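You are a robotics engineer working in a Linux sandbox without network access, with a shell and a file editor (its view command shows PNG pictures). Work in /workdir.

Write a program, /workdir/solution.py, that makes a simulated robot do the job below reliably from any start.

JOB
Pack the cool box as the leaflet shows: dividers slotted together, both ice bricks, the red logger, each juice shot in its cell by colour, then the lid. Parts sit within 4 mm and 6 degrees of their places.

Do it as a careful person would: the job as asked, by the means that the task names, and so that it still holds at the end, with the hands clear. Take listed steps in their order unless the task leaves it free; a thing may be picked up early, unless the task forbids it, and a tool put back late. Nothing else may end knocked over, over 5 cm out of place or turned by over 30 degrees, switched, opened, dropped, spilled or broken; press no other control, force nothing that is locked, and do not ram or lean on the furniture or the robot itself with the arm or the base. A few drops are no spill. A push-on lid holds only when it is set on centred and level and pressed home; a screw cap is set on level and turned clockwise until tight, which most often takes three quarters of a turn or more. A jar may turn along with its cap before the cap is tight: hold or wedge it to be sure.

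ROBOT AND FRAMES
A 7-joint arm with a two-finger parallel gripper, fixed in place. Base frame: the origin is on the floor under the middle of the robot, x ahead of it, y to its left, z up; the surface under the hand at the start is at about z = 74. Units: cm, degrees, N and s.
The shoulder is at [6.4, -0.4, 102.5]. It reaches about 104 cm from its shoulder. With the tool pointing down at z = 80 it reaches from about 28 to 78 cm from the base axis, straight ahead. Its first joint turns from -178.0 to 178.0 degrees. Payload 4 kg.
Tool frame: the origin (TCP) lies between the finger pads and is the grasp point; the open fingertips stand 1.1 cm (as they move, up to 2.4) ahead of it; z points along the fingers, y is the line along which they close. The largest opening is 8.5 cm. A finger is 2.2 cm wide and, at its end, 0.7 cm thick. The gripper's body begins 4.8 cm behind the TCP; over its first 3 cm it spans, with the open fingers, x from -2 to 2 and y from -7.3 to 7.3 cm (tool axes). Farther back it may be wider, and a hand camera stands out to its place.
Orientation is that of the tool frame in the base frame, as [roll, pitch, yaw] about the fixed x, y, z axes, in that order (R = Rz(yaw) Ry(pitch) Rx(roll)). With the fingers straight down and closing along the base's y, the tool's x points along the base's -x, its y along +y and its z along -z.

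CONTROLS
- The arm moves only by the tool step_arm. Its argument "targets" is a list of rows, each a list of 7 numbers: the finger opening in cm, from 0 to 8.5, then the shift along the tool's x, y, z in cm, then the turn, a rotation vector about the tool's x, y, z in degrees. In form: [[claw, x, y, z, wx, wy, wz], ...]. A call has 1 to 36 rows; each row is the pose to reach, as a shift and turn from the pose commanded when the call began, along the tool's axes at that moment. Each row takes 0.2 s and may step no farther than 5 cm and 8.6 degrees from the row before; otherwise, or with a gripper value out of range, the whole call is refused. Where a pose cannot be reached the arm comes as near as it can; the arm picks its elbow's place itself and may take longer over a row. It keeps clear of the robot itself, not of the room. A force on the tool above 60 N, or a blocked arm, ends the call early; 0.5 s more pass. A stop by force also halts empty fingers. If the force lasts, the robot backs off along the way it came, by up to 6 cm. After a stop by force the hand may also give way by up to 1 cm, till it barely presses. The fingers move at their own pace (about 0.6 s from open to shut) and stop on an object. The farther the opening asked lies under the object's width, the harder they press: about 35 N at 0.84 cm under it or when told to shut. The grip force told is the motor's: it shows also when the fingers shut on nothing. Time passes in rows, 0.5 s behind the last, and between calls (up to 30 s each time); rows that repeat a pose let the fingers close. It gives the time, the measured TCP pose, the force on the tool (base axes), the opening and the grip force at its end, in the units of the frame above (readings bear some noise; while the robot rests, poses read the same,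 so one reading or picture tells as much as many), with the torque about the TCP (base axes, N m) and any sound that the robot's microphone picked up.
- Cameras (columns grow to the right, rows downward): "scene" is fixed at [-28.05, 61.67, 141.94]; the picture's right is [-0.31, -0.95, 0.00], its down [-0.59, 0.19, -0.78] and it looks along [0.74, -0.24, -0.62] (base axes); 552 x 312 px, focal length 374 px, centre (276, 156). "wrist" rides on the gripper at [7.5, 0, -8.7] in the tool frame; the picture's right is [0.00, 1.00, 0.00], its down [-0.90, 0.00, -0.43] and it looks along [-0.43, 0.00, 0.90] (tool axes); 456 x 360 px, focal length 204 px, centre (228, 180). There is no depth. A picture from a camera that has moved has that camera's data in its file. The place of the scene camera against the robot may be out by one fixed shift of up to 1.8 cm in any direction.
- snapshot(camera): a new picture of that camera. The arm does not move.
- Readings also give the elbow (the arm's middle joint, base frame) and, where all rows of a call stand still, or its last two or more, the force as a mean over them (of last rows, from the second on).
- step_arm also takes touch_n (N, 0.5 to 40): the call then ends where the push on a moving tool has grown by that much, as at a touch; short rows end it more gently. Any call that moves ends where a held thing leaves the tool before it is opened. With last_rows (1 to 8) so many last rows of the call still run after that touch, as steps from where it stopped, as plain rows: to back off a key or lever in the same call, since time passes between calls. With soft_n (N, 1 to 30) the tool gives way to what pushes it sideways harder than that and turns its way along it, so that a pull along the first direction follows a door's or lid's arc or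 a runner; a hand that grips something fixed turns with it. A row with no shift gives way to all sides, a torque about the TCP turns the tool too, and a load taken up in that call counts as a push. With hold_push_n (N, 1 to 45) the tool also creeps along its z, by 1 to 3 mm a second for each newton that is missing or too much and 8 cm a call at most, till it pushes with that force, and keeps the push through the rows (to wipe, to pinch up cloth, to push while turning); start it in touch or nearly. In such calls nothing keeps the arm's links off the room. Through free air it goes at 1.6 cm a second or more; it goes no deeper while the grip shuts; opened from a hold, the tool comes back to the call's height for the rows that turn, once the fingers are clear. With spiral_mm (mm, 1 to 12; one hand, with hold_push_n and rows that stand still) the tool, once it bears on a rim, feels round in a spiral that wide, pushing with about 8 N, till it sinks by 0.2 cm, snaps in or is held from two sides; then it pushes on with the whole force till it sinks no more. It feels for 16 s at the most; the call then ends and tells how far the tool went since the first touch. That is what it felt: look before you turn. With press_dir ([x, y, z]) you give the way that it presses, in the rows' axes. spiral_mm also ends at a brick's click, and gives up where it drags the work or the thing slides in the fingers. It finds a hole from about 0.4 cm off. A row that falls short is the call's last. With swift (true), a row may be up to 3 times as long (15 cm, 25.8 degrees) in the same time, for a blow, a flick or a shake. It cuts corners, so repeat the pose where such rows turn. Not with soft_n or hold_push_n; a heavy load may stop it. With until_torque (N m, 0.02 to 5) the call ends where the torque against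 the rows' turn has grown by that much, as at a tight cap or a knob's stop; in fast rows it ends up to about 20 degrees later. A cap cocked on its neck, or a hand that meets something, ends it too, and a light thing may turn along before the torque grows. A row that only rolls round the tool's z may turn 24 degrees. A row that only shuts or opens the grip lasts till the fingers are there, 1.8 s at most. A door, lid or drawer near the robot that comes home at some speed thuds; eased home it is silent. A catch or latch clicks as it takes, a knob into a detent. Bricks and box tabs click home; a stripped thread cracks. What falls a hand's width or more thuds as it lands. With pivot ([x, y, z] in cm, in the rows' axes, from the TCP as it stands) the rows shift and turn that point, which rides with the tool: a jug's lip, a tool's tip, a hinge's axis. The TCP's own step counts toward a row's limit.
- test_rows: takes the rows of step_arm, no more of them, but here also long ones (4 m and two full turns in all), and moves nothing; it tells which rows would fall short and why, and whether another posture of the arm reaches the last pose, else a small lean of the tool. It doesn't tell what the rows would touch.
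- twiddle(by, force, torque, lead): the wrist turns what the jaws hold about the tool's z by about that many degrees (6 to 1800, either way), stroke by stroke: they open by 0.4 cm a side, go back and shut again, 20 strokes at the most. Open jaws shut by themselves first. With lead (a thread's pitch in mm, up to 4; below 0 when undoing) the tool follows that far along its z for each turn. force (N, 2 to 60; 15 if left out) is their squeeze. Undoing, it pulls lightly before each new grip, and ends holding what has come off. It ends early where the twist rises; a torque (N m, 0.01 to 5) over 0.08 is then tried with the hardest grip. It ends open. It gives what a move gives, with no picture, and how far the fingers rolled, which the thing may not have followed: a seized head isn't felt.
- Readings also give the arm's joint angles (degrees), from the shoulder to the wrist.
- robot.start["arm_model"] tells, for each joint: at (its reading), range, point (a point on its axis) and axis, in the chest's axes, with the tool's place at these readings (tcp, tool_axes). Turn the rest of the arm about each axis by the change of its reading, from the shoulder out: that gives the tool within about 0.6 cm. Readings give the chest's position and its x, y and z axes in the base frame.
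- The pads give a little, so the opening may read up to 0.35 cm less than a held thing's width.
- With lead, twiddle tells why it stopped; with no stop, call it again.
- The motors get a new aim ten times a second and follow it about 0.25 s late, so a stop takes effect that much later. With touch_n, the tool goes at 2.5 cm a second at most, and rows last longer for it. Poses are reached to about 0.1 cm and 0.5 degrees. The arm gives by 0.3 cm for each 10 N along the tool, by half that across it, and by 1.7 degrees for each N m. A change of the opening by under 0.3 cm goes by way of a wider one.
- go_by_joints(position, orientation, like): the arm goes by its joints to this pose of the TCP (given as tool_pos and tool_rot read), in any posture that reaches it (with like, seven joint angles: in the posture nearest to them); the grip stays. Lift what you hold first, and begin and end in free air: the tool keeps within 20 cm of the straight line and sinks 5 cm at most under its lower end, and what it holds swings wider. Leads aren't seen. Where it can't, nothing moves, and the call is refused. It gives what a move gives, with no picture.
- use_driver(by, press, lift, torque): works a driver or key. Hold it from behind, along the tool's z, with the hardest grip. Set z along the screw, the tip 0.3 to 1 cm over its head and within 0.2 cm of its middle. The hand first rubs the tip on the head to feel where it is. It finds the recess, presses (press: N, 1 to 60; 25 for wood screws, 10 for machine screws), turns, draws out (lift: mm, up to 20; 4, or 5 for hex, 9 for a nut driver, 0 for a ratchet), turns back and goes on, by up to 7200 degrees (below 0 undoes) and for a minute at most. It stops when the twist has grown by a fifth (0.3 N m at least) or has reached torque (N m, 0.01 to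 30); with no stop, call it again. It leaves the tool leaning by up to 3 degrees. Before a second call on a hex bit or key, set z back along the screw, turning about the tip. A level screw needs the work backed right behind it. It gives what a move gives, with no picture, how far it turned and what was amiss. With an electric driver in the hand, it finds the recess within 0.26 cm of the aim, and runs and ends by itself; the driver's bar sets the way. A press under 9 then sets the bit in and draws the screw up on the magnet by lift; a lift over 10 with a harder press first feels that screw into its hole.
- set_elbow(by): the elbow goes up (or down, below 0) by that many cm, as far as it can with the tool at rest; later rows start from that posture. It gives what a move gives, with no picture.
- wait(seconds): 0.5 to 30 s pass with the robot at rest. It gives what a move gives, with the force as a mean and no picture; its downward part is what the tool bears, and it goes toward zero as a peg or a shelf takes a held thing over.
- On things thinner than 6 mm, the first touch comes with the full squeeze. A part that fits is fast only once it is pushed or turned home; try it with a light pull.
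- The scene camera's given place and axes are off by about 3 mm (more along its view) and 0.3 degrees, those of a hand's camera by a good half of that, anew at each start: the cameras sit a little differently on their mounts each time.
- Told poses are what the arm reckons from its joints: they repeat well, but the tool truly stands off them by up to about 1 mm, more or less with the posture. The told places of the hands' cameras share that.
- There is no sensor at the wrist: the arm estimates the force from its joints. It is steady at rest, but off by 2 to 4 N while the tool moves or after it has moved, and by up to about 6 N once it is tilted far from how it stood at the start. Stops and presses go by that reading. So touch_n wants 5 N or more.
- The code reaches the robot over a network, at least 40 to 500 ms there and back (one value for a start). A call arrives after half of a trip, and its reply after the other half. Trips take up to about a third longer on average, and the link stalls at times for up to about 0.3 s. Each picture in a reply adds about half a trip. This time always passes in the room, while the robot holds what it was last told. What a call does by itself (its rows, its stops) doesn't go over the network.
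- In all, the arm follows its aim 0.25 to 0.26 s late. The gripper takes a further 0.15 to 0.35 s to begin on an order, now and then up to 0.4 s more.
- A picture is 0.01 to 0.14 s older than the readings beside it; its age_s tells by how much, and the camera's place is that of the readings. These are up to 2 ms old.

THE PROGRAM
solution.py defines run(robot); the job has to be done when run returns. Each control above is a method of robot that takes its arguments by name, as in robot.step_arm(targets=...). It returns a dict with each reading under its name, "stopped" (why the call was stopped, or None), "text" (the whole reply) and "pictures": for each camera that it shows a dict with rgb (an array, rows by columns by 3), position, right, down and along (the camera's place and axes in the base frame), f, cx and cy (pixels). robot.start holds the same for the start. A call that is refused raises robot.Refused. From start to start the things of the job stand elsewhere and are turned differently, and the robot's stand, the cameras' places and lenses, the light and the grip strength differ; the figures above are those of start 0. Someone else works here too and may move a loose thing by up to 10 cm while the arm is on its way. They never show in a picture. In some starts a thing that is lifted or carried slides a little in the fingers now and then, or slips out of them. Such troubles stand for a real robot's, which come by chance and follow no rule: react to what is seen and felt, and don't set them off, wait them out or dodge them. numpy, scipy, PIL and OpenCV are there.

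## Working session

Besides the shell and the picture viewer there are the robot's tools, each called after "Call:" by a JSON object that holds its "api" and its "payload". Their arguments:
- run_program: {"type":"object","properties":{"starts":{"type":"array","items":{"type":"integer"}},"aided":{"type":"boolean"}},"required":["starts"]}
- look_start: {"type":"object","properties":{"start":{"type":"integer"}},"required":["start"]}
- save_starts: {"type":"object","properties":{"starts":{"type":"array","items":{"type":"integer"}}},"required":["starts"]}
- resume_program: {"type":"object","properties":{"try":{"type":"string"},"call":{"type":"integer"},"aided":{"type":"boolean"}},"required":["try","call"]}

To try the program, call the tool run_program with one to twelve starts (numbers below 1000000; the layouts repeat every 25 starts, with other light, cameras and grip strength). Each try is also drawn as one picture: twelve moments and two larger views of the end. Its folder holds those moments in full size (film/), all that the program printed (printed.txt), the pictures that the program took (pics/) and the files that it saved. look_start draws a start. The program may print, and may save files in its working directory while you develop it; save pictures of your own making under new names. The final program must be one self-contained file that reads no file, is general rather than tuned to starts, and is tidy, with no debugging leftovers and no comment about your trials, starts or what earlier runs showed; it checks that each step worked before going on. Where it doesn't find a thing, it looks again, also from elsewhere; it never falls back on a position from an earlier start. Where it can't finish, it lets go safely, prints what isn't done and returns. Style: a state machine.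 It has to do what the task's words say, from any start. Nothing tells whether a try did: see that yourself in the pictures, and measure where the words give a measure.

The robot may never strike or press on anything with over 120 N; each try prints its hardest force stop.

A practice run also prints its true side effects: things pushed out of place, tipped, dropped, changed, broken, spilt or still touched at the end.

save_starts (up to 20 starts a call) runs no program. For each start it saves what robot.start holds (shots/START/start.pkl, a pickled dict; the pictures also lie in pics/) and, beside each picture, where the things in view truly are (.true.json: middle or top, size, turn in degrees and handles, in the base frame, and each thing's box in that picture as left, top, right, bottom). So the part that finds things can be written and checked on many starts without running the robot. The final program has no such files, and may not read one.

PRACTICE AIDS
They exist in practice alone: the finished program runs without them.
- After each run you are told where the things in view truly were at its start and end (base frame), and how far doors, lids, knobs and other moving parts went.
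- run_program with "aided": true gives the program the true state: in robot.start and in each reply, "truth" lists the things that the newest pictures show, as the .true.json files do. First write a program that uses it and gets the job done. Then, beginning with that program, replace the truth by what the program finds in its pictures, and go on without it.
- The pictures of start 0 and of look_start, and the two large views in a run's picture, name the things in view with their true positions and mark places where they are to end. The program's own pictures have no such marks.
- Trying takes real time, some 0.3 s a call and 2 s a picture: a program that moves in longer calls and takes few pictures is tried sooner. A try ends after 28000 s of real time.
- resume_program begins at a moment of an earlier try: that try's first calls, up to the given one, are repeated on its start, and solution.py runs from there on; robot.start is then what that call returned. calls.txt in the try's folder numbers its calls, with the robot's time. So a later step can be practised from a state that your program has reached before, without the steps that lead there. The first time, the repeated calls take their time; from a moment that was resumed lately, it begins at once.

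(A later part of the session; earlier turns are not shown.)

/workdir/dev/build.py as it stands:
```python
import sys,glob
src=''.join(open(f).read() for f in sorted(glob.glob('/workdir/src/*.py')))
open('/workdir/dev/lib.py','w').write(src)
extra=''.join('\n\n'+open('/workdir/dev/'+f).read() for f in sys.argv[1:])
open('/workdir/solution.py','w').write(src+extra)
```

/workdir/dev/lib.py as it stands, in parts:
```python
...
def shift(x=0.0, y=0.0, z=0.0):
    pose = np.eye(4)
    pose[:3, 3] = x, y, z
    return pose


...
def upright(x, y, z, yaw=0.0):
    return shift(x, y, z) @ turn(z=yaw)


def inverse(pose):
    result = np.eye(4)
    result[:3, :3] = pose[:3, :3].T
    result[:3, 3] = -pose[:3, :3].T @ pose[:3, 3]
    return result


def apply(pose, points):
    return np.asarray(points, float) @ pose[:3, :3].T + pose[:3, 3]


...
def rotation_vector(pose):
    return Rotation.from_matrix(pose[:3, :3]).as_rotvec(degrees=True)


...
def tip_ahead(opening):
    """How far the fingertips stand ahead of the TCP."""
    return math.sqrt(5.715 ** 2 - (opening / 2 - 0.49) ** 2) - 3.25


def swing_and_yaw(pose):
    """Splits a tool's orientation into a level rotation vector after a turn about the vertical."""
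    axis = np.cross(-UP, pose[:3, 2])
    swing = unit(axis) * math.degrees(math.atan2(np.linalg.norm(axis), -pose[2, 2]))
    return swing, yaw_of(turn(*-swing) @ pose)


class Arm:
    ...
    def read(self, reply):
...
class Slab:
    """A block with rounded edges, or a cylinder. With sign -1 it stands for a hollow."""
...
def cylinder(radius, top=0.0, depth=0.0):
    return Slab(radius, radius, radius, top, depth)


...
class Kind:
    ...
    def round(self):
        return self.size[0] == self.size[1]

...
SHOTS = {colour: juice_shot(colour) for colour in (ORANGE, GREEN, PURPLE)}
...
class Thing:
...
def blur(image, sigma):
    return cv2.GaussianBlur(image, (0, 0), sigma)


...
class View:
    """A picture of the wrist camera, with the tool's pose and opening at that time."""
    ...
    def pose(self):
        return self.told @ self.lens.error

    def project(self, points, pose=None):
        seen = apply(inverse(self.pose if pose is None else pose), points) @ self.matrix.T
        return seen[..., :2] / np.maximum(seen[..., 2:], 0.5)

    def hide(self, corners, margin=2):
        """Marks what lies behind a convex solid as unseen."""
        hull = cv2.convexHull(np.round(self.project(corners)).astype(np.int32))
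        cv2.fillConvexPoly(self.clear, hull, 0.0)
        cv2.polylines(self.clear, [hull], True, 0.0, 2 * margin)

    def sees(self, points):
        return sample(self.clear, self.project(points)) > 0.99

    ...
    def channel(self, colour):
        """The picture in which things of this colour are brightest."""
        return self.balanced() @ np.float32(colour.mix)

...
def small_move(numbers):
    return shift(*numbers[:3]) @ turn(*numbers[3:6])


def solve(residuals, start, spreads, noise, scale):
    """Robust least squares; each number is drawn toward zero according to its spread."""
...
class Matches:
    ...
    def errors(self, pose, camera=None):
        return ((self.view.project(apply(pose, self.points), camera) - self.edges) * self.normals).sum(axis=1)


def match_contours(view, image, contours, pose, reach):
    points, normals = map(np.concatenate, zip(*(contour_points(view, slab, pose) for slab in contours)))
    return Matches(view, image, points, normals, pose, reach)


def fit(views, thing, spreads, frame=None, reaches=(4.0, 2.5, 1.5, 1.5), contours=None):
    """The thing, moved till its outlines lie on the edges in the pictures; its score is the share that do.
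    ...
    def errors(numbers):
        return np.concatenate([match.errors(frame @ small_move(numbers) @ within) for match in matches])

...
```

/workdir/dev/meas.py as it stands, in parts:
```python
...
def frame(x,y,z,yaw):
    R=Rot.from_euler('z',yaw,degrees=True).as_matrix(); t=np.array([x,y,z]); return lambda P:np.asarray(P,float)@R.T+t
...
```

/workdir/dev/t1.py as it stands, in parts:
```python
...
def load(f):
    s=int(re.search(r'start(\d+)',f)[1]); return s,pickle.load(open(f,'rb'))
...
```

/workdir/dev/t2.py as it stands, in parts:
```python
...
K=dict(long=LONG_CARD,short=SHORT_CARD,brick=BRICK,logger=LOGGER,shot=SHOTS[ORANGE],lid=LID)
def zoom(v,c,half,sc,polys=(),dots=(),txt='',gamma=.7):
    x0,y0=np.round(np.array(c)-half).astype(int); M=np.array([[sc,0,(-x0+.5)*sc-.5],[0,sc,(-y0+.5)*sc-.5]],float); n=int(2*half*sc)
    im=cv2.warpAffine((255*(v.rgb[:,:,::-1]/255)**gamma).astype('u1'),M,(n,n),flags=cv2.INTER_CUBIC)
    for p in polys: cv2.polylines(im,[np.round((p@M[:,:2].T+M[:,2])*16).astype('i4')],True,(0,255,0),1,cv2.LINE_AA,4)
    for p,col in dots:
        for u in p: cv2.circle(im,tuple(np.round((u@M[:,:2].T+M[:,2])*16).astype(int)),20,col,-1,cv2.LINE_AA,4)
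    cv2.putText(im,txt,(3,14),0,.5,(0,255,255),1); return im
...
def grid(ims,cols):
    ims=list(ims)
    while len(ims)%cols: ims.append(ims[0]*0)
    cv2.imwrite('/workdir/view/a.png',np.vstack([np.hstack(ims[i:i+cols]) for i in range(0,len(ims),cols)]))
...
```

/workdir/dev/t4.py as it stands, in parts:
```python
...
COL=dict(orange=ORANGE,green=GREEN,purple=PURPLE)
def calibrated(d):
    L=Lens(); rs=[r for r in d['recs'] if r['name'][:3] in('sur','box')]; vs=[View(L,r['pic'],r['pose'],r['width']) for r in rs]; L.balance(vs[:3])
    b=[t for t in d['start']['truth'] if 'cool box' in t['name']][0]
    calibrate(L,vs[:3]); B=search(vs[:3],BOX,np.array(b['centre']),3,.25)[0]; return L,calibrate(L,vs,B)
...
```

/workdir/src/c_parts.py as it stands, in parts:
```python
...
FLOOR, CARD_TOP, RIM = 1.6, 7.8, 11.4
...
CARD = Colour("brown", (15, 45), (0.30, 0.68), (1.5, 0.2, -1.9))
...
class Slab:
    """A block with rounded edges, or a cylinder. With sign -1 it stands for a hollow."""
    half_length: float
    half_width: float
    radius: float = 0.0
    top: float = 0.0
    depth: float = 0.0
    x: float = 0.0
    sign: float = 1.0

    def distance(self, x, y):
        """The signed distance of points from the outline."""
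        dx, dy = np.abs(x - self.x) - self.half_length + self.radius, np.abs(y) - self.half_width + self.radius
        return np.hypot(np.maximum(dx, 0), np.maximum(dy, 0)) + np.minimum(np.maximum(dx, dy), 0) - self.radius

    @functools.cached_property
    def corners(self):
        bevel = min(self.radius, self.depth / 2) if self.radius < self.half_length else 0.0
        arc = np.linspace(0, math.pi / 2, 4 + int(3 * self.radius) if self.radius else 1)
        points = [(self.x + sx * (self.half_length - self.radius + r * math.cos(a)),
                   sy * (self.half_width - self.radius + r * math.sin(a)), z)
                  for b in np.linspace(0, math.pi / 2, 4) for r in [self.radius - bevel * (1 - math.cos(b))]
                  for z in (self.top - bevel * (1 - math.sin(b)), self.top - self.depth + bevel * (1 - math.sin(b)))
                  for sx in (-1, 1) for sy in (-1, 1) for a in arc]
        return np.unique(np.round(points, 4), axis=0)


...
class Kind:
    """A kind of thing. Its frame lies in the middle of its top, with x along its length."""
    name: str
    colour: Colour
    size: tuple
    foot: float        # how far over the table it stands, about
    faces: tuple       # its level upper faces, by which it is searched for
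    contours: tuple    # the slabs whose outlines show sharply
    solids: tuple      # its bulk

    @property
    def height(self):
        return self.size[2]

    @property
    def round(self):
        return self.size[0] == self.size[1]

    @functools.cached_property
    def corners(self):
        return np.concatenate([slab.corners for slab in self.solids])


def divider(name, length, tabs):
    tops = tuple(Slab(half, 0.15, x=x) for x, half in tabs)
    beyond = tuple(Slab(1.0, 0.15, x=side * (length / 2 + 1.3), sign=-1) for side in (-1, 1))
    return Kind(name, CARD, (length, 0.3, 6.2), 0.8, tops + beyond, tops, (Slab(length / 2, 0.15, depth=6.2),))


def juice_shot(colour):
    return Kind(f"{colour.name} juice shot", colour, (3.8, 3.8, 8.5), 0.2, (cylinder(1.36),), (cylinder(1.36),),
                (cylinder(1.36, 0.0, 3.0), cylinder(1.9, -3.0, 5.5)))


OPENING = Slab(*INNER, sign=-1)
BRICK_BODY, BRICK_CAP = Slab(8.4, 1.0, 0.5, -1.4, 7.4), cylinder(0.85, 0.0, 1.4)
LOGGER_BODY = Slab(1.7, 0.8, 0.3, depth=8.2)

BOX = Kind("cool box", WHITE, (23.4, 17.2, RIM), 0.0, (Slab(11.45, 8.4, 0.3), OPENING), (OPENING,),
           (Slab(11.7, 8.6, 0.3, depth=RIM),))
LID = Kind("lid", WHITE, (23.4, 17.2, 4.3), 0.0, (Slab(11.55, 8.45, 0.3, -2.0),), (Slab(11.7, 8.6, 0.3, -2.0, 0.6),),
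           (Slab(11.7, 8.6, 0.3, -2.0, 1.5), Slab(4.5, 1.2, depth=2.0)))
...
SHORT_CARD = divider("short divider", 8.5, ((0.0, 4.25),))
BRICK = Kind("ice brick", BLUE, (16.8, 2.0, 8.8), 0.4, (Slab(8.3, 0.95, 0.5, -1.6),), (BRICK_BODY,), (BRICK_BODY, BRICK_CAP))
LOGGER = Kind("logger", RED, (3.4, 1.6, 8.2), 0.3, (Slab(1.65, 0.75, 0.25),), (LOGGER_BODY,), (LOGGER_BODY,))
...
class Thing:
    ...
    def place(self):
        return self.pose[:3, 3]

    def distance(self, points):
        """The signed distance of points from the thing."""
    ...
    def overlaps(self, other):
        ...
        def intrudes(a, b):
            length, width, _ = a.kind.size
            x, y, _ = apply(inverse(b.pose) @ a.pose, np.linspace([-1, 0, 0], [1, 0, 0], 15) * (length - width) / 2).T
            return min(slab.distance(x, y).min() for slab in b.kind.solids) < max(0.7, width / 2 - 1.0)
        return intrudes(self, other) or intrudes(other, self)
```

View /workdir/view/a.png

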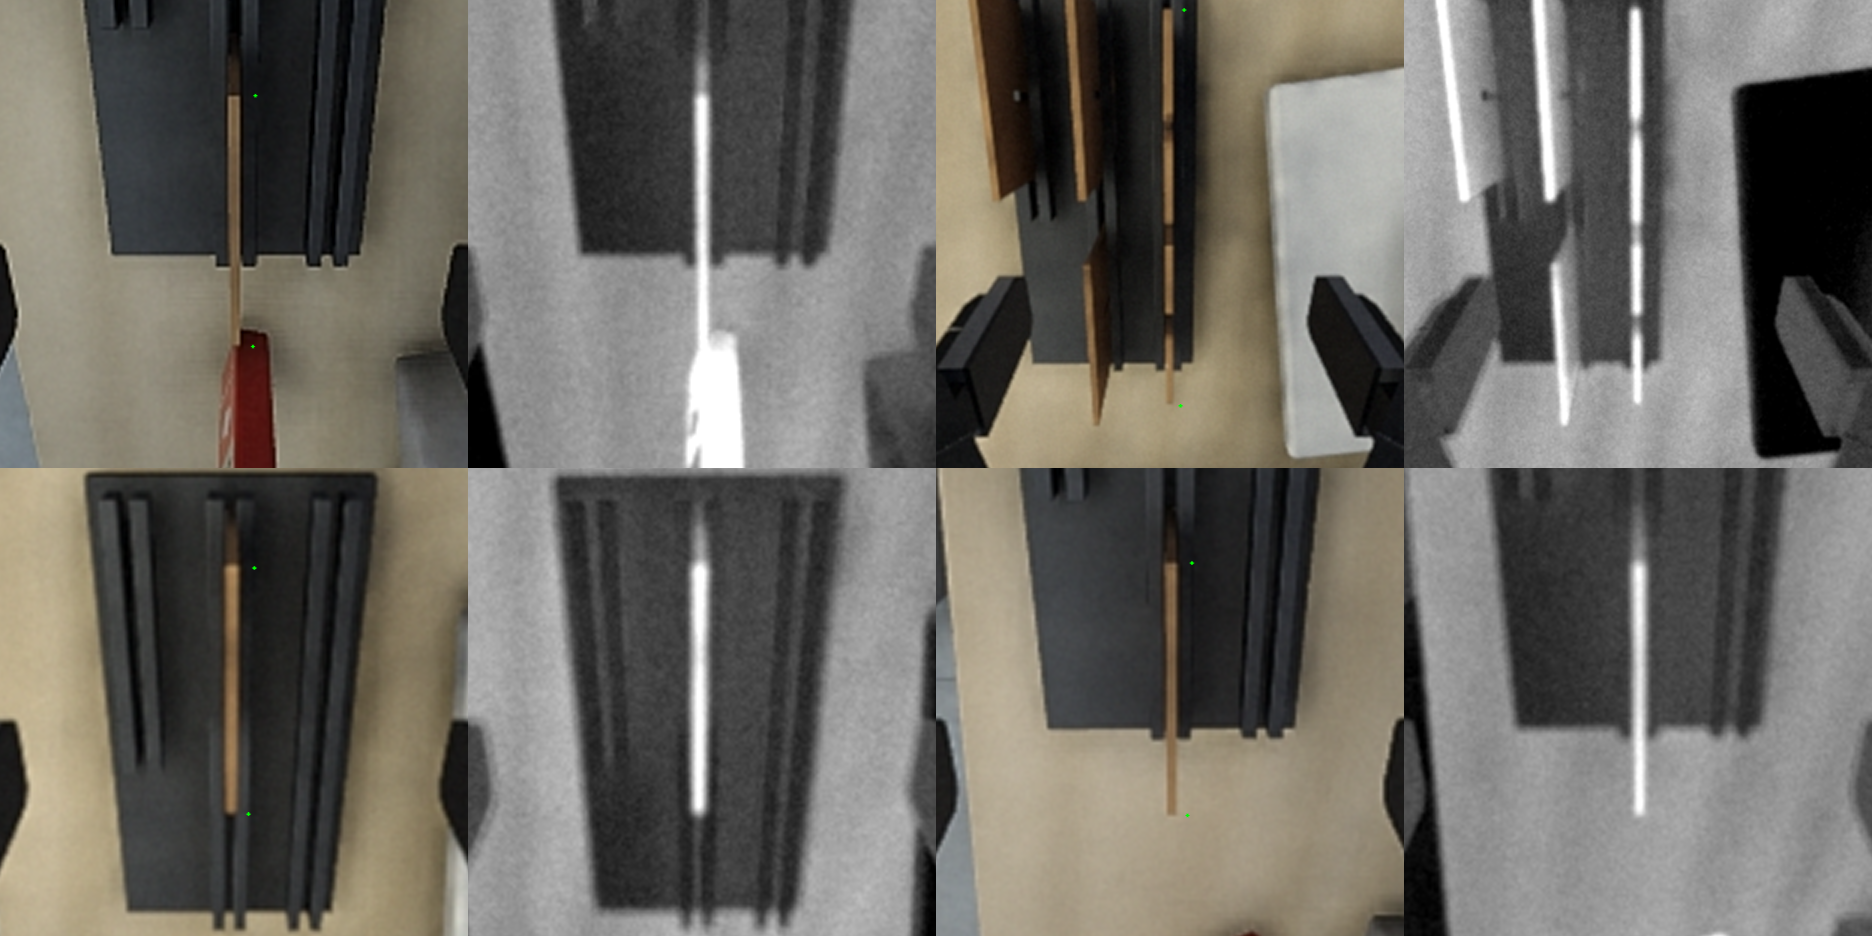

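```bash
cd /workdir/dev; cat > t6.py <<'E'
from t4 import *
from scipy.optimize import minimize
S={k:[] for k in('brick','logger','lid','shot')}
for f in FILES+sorted(glob.glob('../runs/011*/data.pkl')):
    s,d=load(f); L,B=calibrated(d)
    for r in d['recs'][:62]+d['recs'][-5:-4]:
        k,_,st=r['name'].partition('_'); k=k.rstrip('s2')
        if k in S and st in('','pre','grip'):
            v=View(L,r['pic'],r['pose'],r['width'])
            for t in r['truth']:
                if k in t['name'] and t['tilt']==0 and t['foot_top_z'][0]<75 and np.linalg.norm(t['centre']-v.pose[:3,3])<27 and (k!='shot' or st!='grip'):
                    kind=K[k] if k!='shot' else SHOTS[COL[t['name'].split()[0]]]
                    x=Thing(kind,upright(*t['centre'][:2],t['foot_top_z'][1],t['yaw']))
                    if v.sees(x.pose[None,:3,3])[0] or st=='grip': S[k].append((v,blur(v.channel(kind.colour),.6),fit([v],x,[.2,.2,0,0,0,1])))
def run(k,make,p0):
    p=np.array(p0,float)
    for it in range(3):
        # gauss-newton by re-measuring
        def res(p):
            out=[]
            for v,im,x in S[k]:
                m=match_contours(v,im,[make(p)],x.pose,2.5)
                if len(m.points)<10: continue
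                n=solve(lambda n:m.errors(x.pose@small_move(n)),np.zeros(6),[.1,.1,1e-4,1e-4,1e-4,1],.3,.5); out.append(m.errors(x.pose@small_move(n)))
            e=np.concatenate(out); return np.log1p((e/.4)**2).mean()
        for i in range(len(p)):
            c=[]
            for dl in(-.08,-.04,0,.04,.08): q=p.copy(); q[i]+=dl/(1+it); c.append((res(q),q))
            b,p=min(c,key=lambda c:c[0])
    print(k,len(S[k]),p,round(b,3),round(res(np.array(p0,float)),3))
run('brick',lambda p:Slab(p[0],p[1],p[2],-p[3],8.8-p[3]),[8.4,1,.55,1.5])
run('logger',lambda p:Slab(p[0],p[1],p[2],0,8.2),[1.7,.8,.3])
run('lid',lambda p:Slab(p[0],p[1],p[2],-2,.6),[11.7,8.6,.3])
S['shot']=S['shot'][::3]; run('shot',lambda p:cylinder(p[0]),[1.36])
E
time python3 t6.py
```

```text
brick 44 [8.39 1.   0.58 1.49] 0.351 0.391
logger 16 [1.66 0.78 0.34] 0.49 0.823
lid 13 [11.67  8.56  0.45] 0.258 0.588
shot 41 [1.35] 0.349 0.351
real	0m41.372s
user	0m40.121s
sys	0m1.280s
```

```bash
cd /workdir && python3 - <<'E'
s=open('src/c_parts.py').read()
s=s.replace("""    x: float = 0.0
    sign""","""    x: float = 0.0
    y: float = 0.0
    sign""").replace("np.abs(y) - self.half_width + self.radius","np.abs(y - self.y) - self.half_width + self.radius").replace("                   sy * (self.half_width","                   self.y + sy * (self.half_width")
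s=s.replace("""    solids: tuple      # its bulk
""","""    solids: tuple      # its bulk
    held: tuple = ()   # further outlines that show when it is in the fingers
""")
s=s.replace("""    return Kind(name, CARD, (length, 0.3, 6.2), 0.8, tops + beyond, tops, (Slab(length / 2, 0.15, depth=6.2),))""","""    sheet = Slab(length / 2, 0.15, depth=6.2)
    return Kind(name, CARD, (length, 0.3, 6.2), 0.8, tops + beyond, tops, (sheet,), (sheet,))""")
s=s.replace("""(cylinder(1.36),), (cylinder(1.36),),
                (cylinder(1.36, 0.0, 3.0), cylinder(1.9, -3.0, 5.5)))""","""(cylinder(1.35),), (cylinder(1.35),),
                (cylinder(1.36, 0.0, 3.0), cylinder(1.9, -3.0, 5.5)), (cylinder(1.9, -4.1),))""")
s=s.replace("Slab(8.4, 1.0, 0.5, -1.4, 7.4), cylinder(0.85, 0.0, 1.4)","Slab(8.39, 1.0, 0.58, -1.5, 7.3), cylinder(0.85, 0.0, 1.5)").replace("Slab(1.7, 0.8, 0.3, depth=8.2)","Slab(1.67, 0.78, 0.34, depth=8.2)")
s=s.replace("(Slab(11.7, 8.6, 0.3, -2.0, 0.6),)","(Slab(11.67, 8.56, 0.45, -2.0, 0.6),)").replace("Slab(8.3, 0.95, 0.5, -1.6)","Slab(8.25, 0.95, 0.5, -1.8)")
s=s.replace("""           (Slab(11.7, 8.6, 0.3, depth=RIM),))""","""           (*(Slab(0.8, 8.6, depth=RIM, x=x) for x in (-10.9, 10.9)), *(Slab(11.7, 0.8, depth=RIM, y=y) for y in (-7.8, 7.8)),
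            Slab(0.3, 7.0, top=7.5 - RIM, depth=7.5, x=-7.8)))""")
s=s.replace("""            return min(slab.distance(x, y).min() for slab in b.kind.solids) < max(0.7, width / 2 - 1.0)""","""            footprint = Slab(b.kind.size[0] / 2, b.kind.size[1] / 2, b.kind.size[0] / 2 * b.kind.round)
            return footprint.distance(x, y).min() < max(0.6, width / 2 - 1.3)""")
open('src/c_parts.py','w').write(s)
E
python3 dev/build.py; cd dev; cat > t7.py <<'E'
from t4 import *
import dataclasses
def inhand(v,kind,H,G):
    O=v.tool@H; frame=v.tool@shift(z=tip_ahead(v.opening)-.7); frame[:3,:3]=O[:3,:3]@upright(0,0,0,swing_and_yaw(G)[1])[:3,:3]
    sp=[.15,.04,.3,.4,3,3 if kind is BRICK else .4]; C=kind.contours+kind.held
    a=fit([v],Thing(kind,O),sp,frame,contours=C); b=fit([v],Thing(kind,O),np.array(sp)*2,frame,(16,10,6,4,2.5,1.5,1.5),contours=C)
    return frame,a,b
if __name__=='__main__':
  ims=[]
  for f in sorted(glob.glob('../runs/011*/data.pkl'))[::2]:
    s,d=load(f); L,B=calibrated(d); print(s)
    for i,r in enumerate(d['recs']):
        k,_,st=r['name'].partition('_')
        if st!='hover' or (k=='shot' and i>58): continue
        G=r['G']; O=r['pose']@inverse(G); u=[t for t in r['truth'] if k in t['name'] and np.linalg.norm(t['centre']-O[:3,3])<5]
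        if not u: continue
        kind=K[k] if k!='shot' else SHOTS[COL[u[0]['name'].split()[0]]]; u=u[0]
        v=View(L,r['pic'],r['pose'],r['width']); fr,a,b=inhand(v,kind,inverse(G),G)
        def df(x): return np.r_[fr[:3,:3].T@(apply(x.pose,[0,0,-kind.height/2])-u['centre']),(fr[:3,:3].T@rotation_vector(x.pose@inverse(O)))[1:]]
        v.hide(apply(a.pose,kind.corners)); bx=fit([v],B,[.3,.3,0,0,0,1]); tb=[t for t in r['truth'] if 'cool box' in t['name']]
        print(f'{k:7s}',df(Thing(kind,O))[:3],df(a),df(b),f'{a.score:.2f} {b.score:.2f} box {bx.score:.2f}',bx.place[:2]-tb[0]['centre'][:2] if tb else '')
        if s==7 and i in(8,13,28,38,43,48,53,78):
            v=View(L,r['pic'],r['pose'],r['width']); m=match_contours(v,blur(v.channel(kind.colour),.6),kind.contours+kind.held,a.pose,1.5); h=58.5 if k in('shot','logger') else 156
            ims.append(zoom(v,v.project(apply(a.pose,[0,0,-2])),h,234/h,dots=[(m.edges,(0,255,0))],txt=k))
  grid(ims,4)
E
python3 t7.py
```

```text
14
long    [ 0.02 -0.04  0.08] [ 0.08 -0.1   0.    0.19  0.08] [ 0.08 -0.1   0.    0.22  0.09] 0.98 0.98 box 0.98 [0.06 0.05]
short   [-0.12 -0.1   0.02] [-0.11 -0.07 -0.08 -1.05 -0.11] [-0.13 -0.07 -0.06 -1.94 -0.14] 0.80 0.79 box 0.99 [0.07 0.03]
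short   [-0.16 -0.06  0.3 ] [-0.12 -0.03 -0.   -1.81 -0.09] [-0.14 -0.03  0.01 -2.46 -0.11] 0.84 0.84 box 1.00 [0.02 0.08]
short   [-0.11  0.02  0.13] [-0.07  0.04 -0.02 -1.15 -0.15] [-0.08  0.04 -0.   -1.78 -0.14] 0.87 0.87 box 0.53 [0.5  0.52]
brick   [-0.02 -0.02  0.4 ] [-0.06 -0.04  0.03 -0.74  2.63] [-0.06 -0.05  0.03 -0.76  2.59] 0.96 0.96 box 1.00 [0.1  0.03]
brick   [-0.07 -0.    0.19] [ 0.05 -0.   -0.08 -0.81  0.07] [ 0.05  0.01 -0.08 -0.81  0.1 ] 0.94 0.93 box 1.00 [0.19 0.06]
logger  [-0.12  0.05  0.18] [ 0.03 -0.07  0.28 -4.55  0.05] [ 0.05 -0.08 -0.15 -1.54 -0.11] 0.67 1.00 box 0.99 [0.1  0.01]
shot    [ 0.01  0.02 -0.05] [-0.19  0.03 -0.26  4.07 -0.06] [ 0.79  0.04 -0.05 -3.16  0.01] 0.38 0.37 box 1.00 [0.14 0.03]
shot    [-0.07 -0.03  0.  ] [-0.1  -0.05  0.25  3.92  0.03] [-0.1  -0.05  0.28  4.12  0.1 ] 0.59 0.59 box 1.00 [ 0.08 -0.02]
shot    [0.02 0.05 0.03] [-0.05  0.04 -0.03  2.17 -0.01] [ 0.42  0.09  3.31 16.27 -0.09] 0.53 0.54 box 0.95 [ 0.09 -0.  ]
lid     [-0.32 -0.02  0.09] [  0.     0.01   0.11 -10.39   0.51] [ -0.6    0.01   0.   -10.36   0.5 ] 0.97 0.90 box 0.00 [ 4.37 -5.44]
7
long    [-0.07  0.04 -0.01] [ 0.02  0.04 -0.05 -0.62 -0.02] [ 0.05  0.02  0.03 -3.51  0.02] 0.97 0.96 box 0.86 [0.03 0.01]
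short   [-0.19  0.05 -0.03] [-0.02  0.   -0.13 -2.57  0.01] [-0.02  0.   -0.08 -3.79  0.04] 0.86 0.86 box 0.74 [ 0.02 -0.13]
short   [-0.07  0.02 -0.03] [ 0.02 -0.   -0.12 -1.77 -0.02] [-0.   -0.03 -0.14 -2.67  0.08] 0.88 0.85 box 0.81 [ 0.14 -0.  ]
short   [ 0.03  0.01 -0.11] [ 0.15 -0.03 -0.11 -1.39 -0.06] [ 0.16 -0.03 -0.1  -1.72 -0.08] 0.83 0.83 box 0.72 [ 0.02 -0.2 ]
brick   [-0.03  0.01  0.07] [ 0.   -0.01 -0.04 -0.15  0.05] [ 0.01 -0.01 -0.04 -0.14  0.04] 0.93 0.94 box 0.74 [ 0.06 -0.04]
brick   [-0.07  0.03 -0.08] [ 0.03 -0.01 -0.11 -0.26 -0.28] [ 0.03 -0.   -0.11 -0.23 -0.24] 0.94 0.94 box 0.91 [ 0.13 -0.06]
logger  [ 0.18 -0.12  0.23] [ 0.08 -0.02 -0.04 -0.32  0.02] [-0.   -0.04 -0.17 -0.87  0.05] 0.90 0.94 box 0.70 [0.02 0.01]
shot    [ 0.05 -0.04  0.01] [-0.25  0.02 -0.28  5.69 -0.02] [ 1.02  0.    1.06 -0.78 -0.04] 0.35 0.30 box 0.86 [0.03 0.03]
shot    [-0.01  0.01 -0.05] [-0.13  0.03  0.14  3.89 -0.02] [ -0.29   0.02  -1.91 -19.59   0.08] 0.47 0.48 box 0.97 [-0.02 -0.08]
shot    [ 0.12  0.03 -0.02] [-0.19 -0.01 -0.2   3.03  0.01] [-0.12 -0.01  0.13  5.37 -0.07] 0.51 0.51 box 0.86 [-0.03 -0.08]
shot    [ 0.01  0.04 -0.02] [-0.09 -0.02 -0.3   0.31 -0.03] [ -0.26   0.07  -2.14 -20.66   0.13] 0.45 0.46 box 0.73 [-0.05 -0.15]
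lid     [ 0.05 -0.01  0.06] [ 0.01 -0.01  0.01  0.34 -0.01] [ 0.01 -0.02  0.01  0.35  0.02] 1.00 1.00 box 0.00 [-0.08 -0.03]
```

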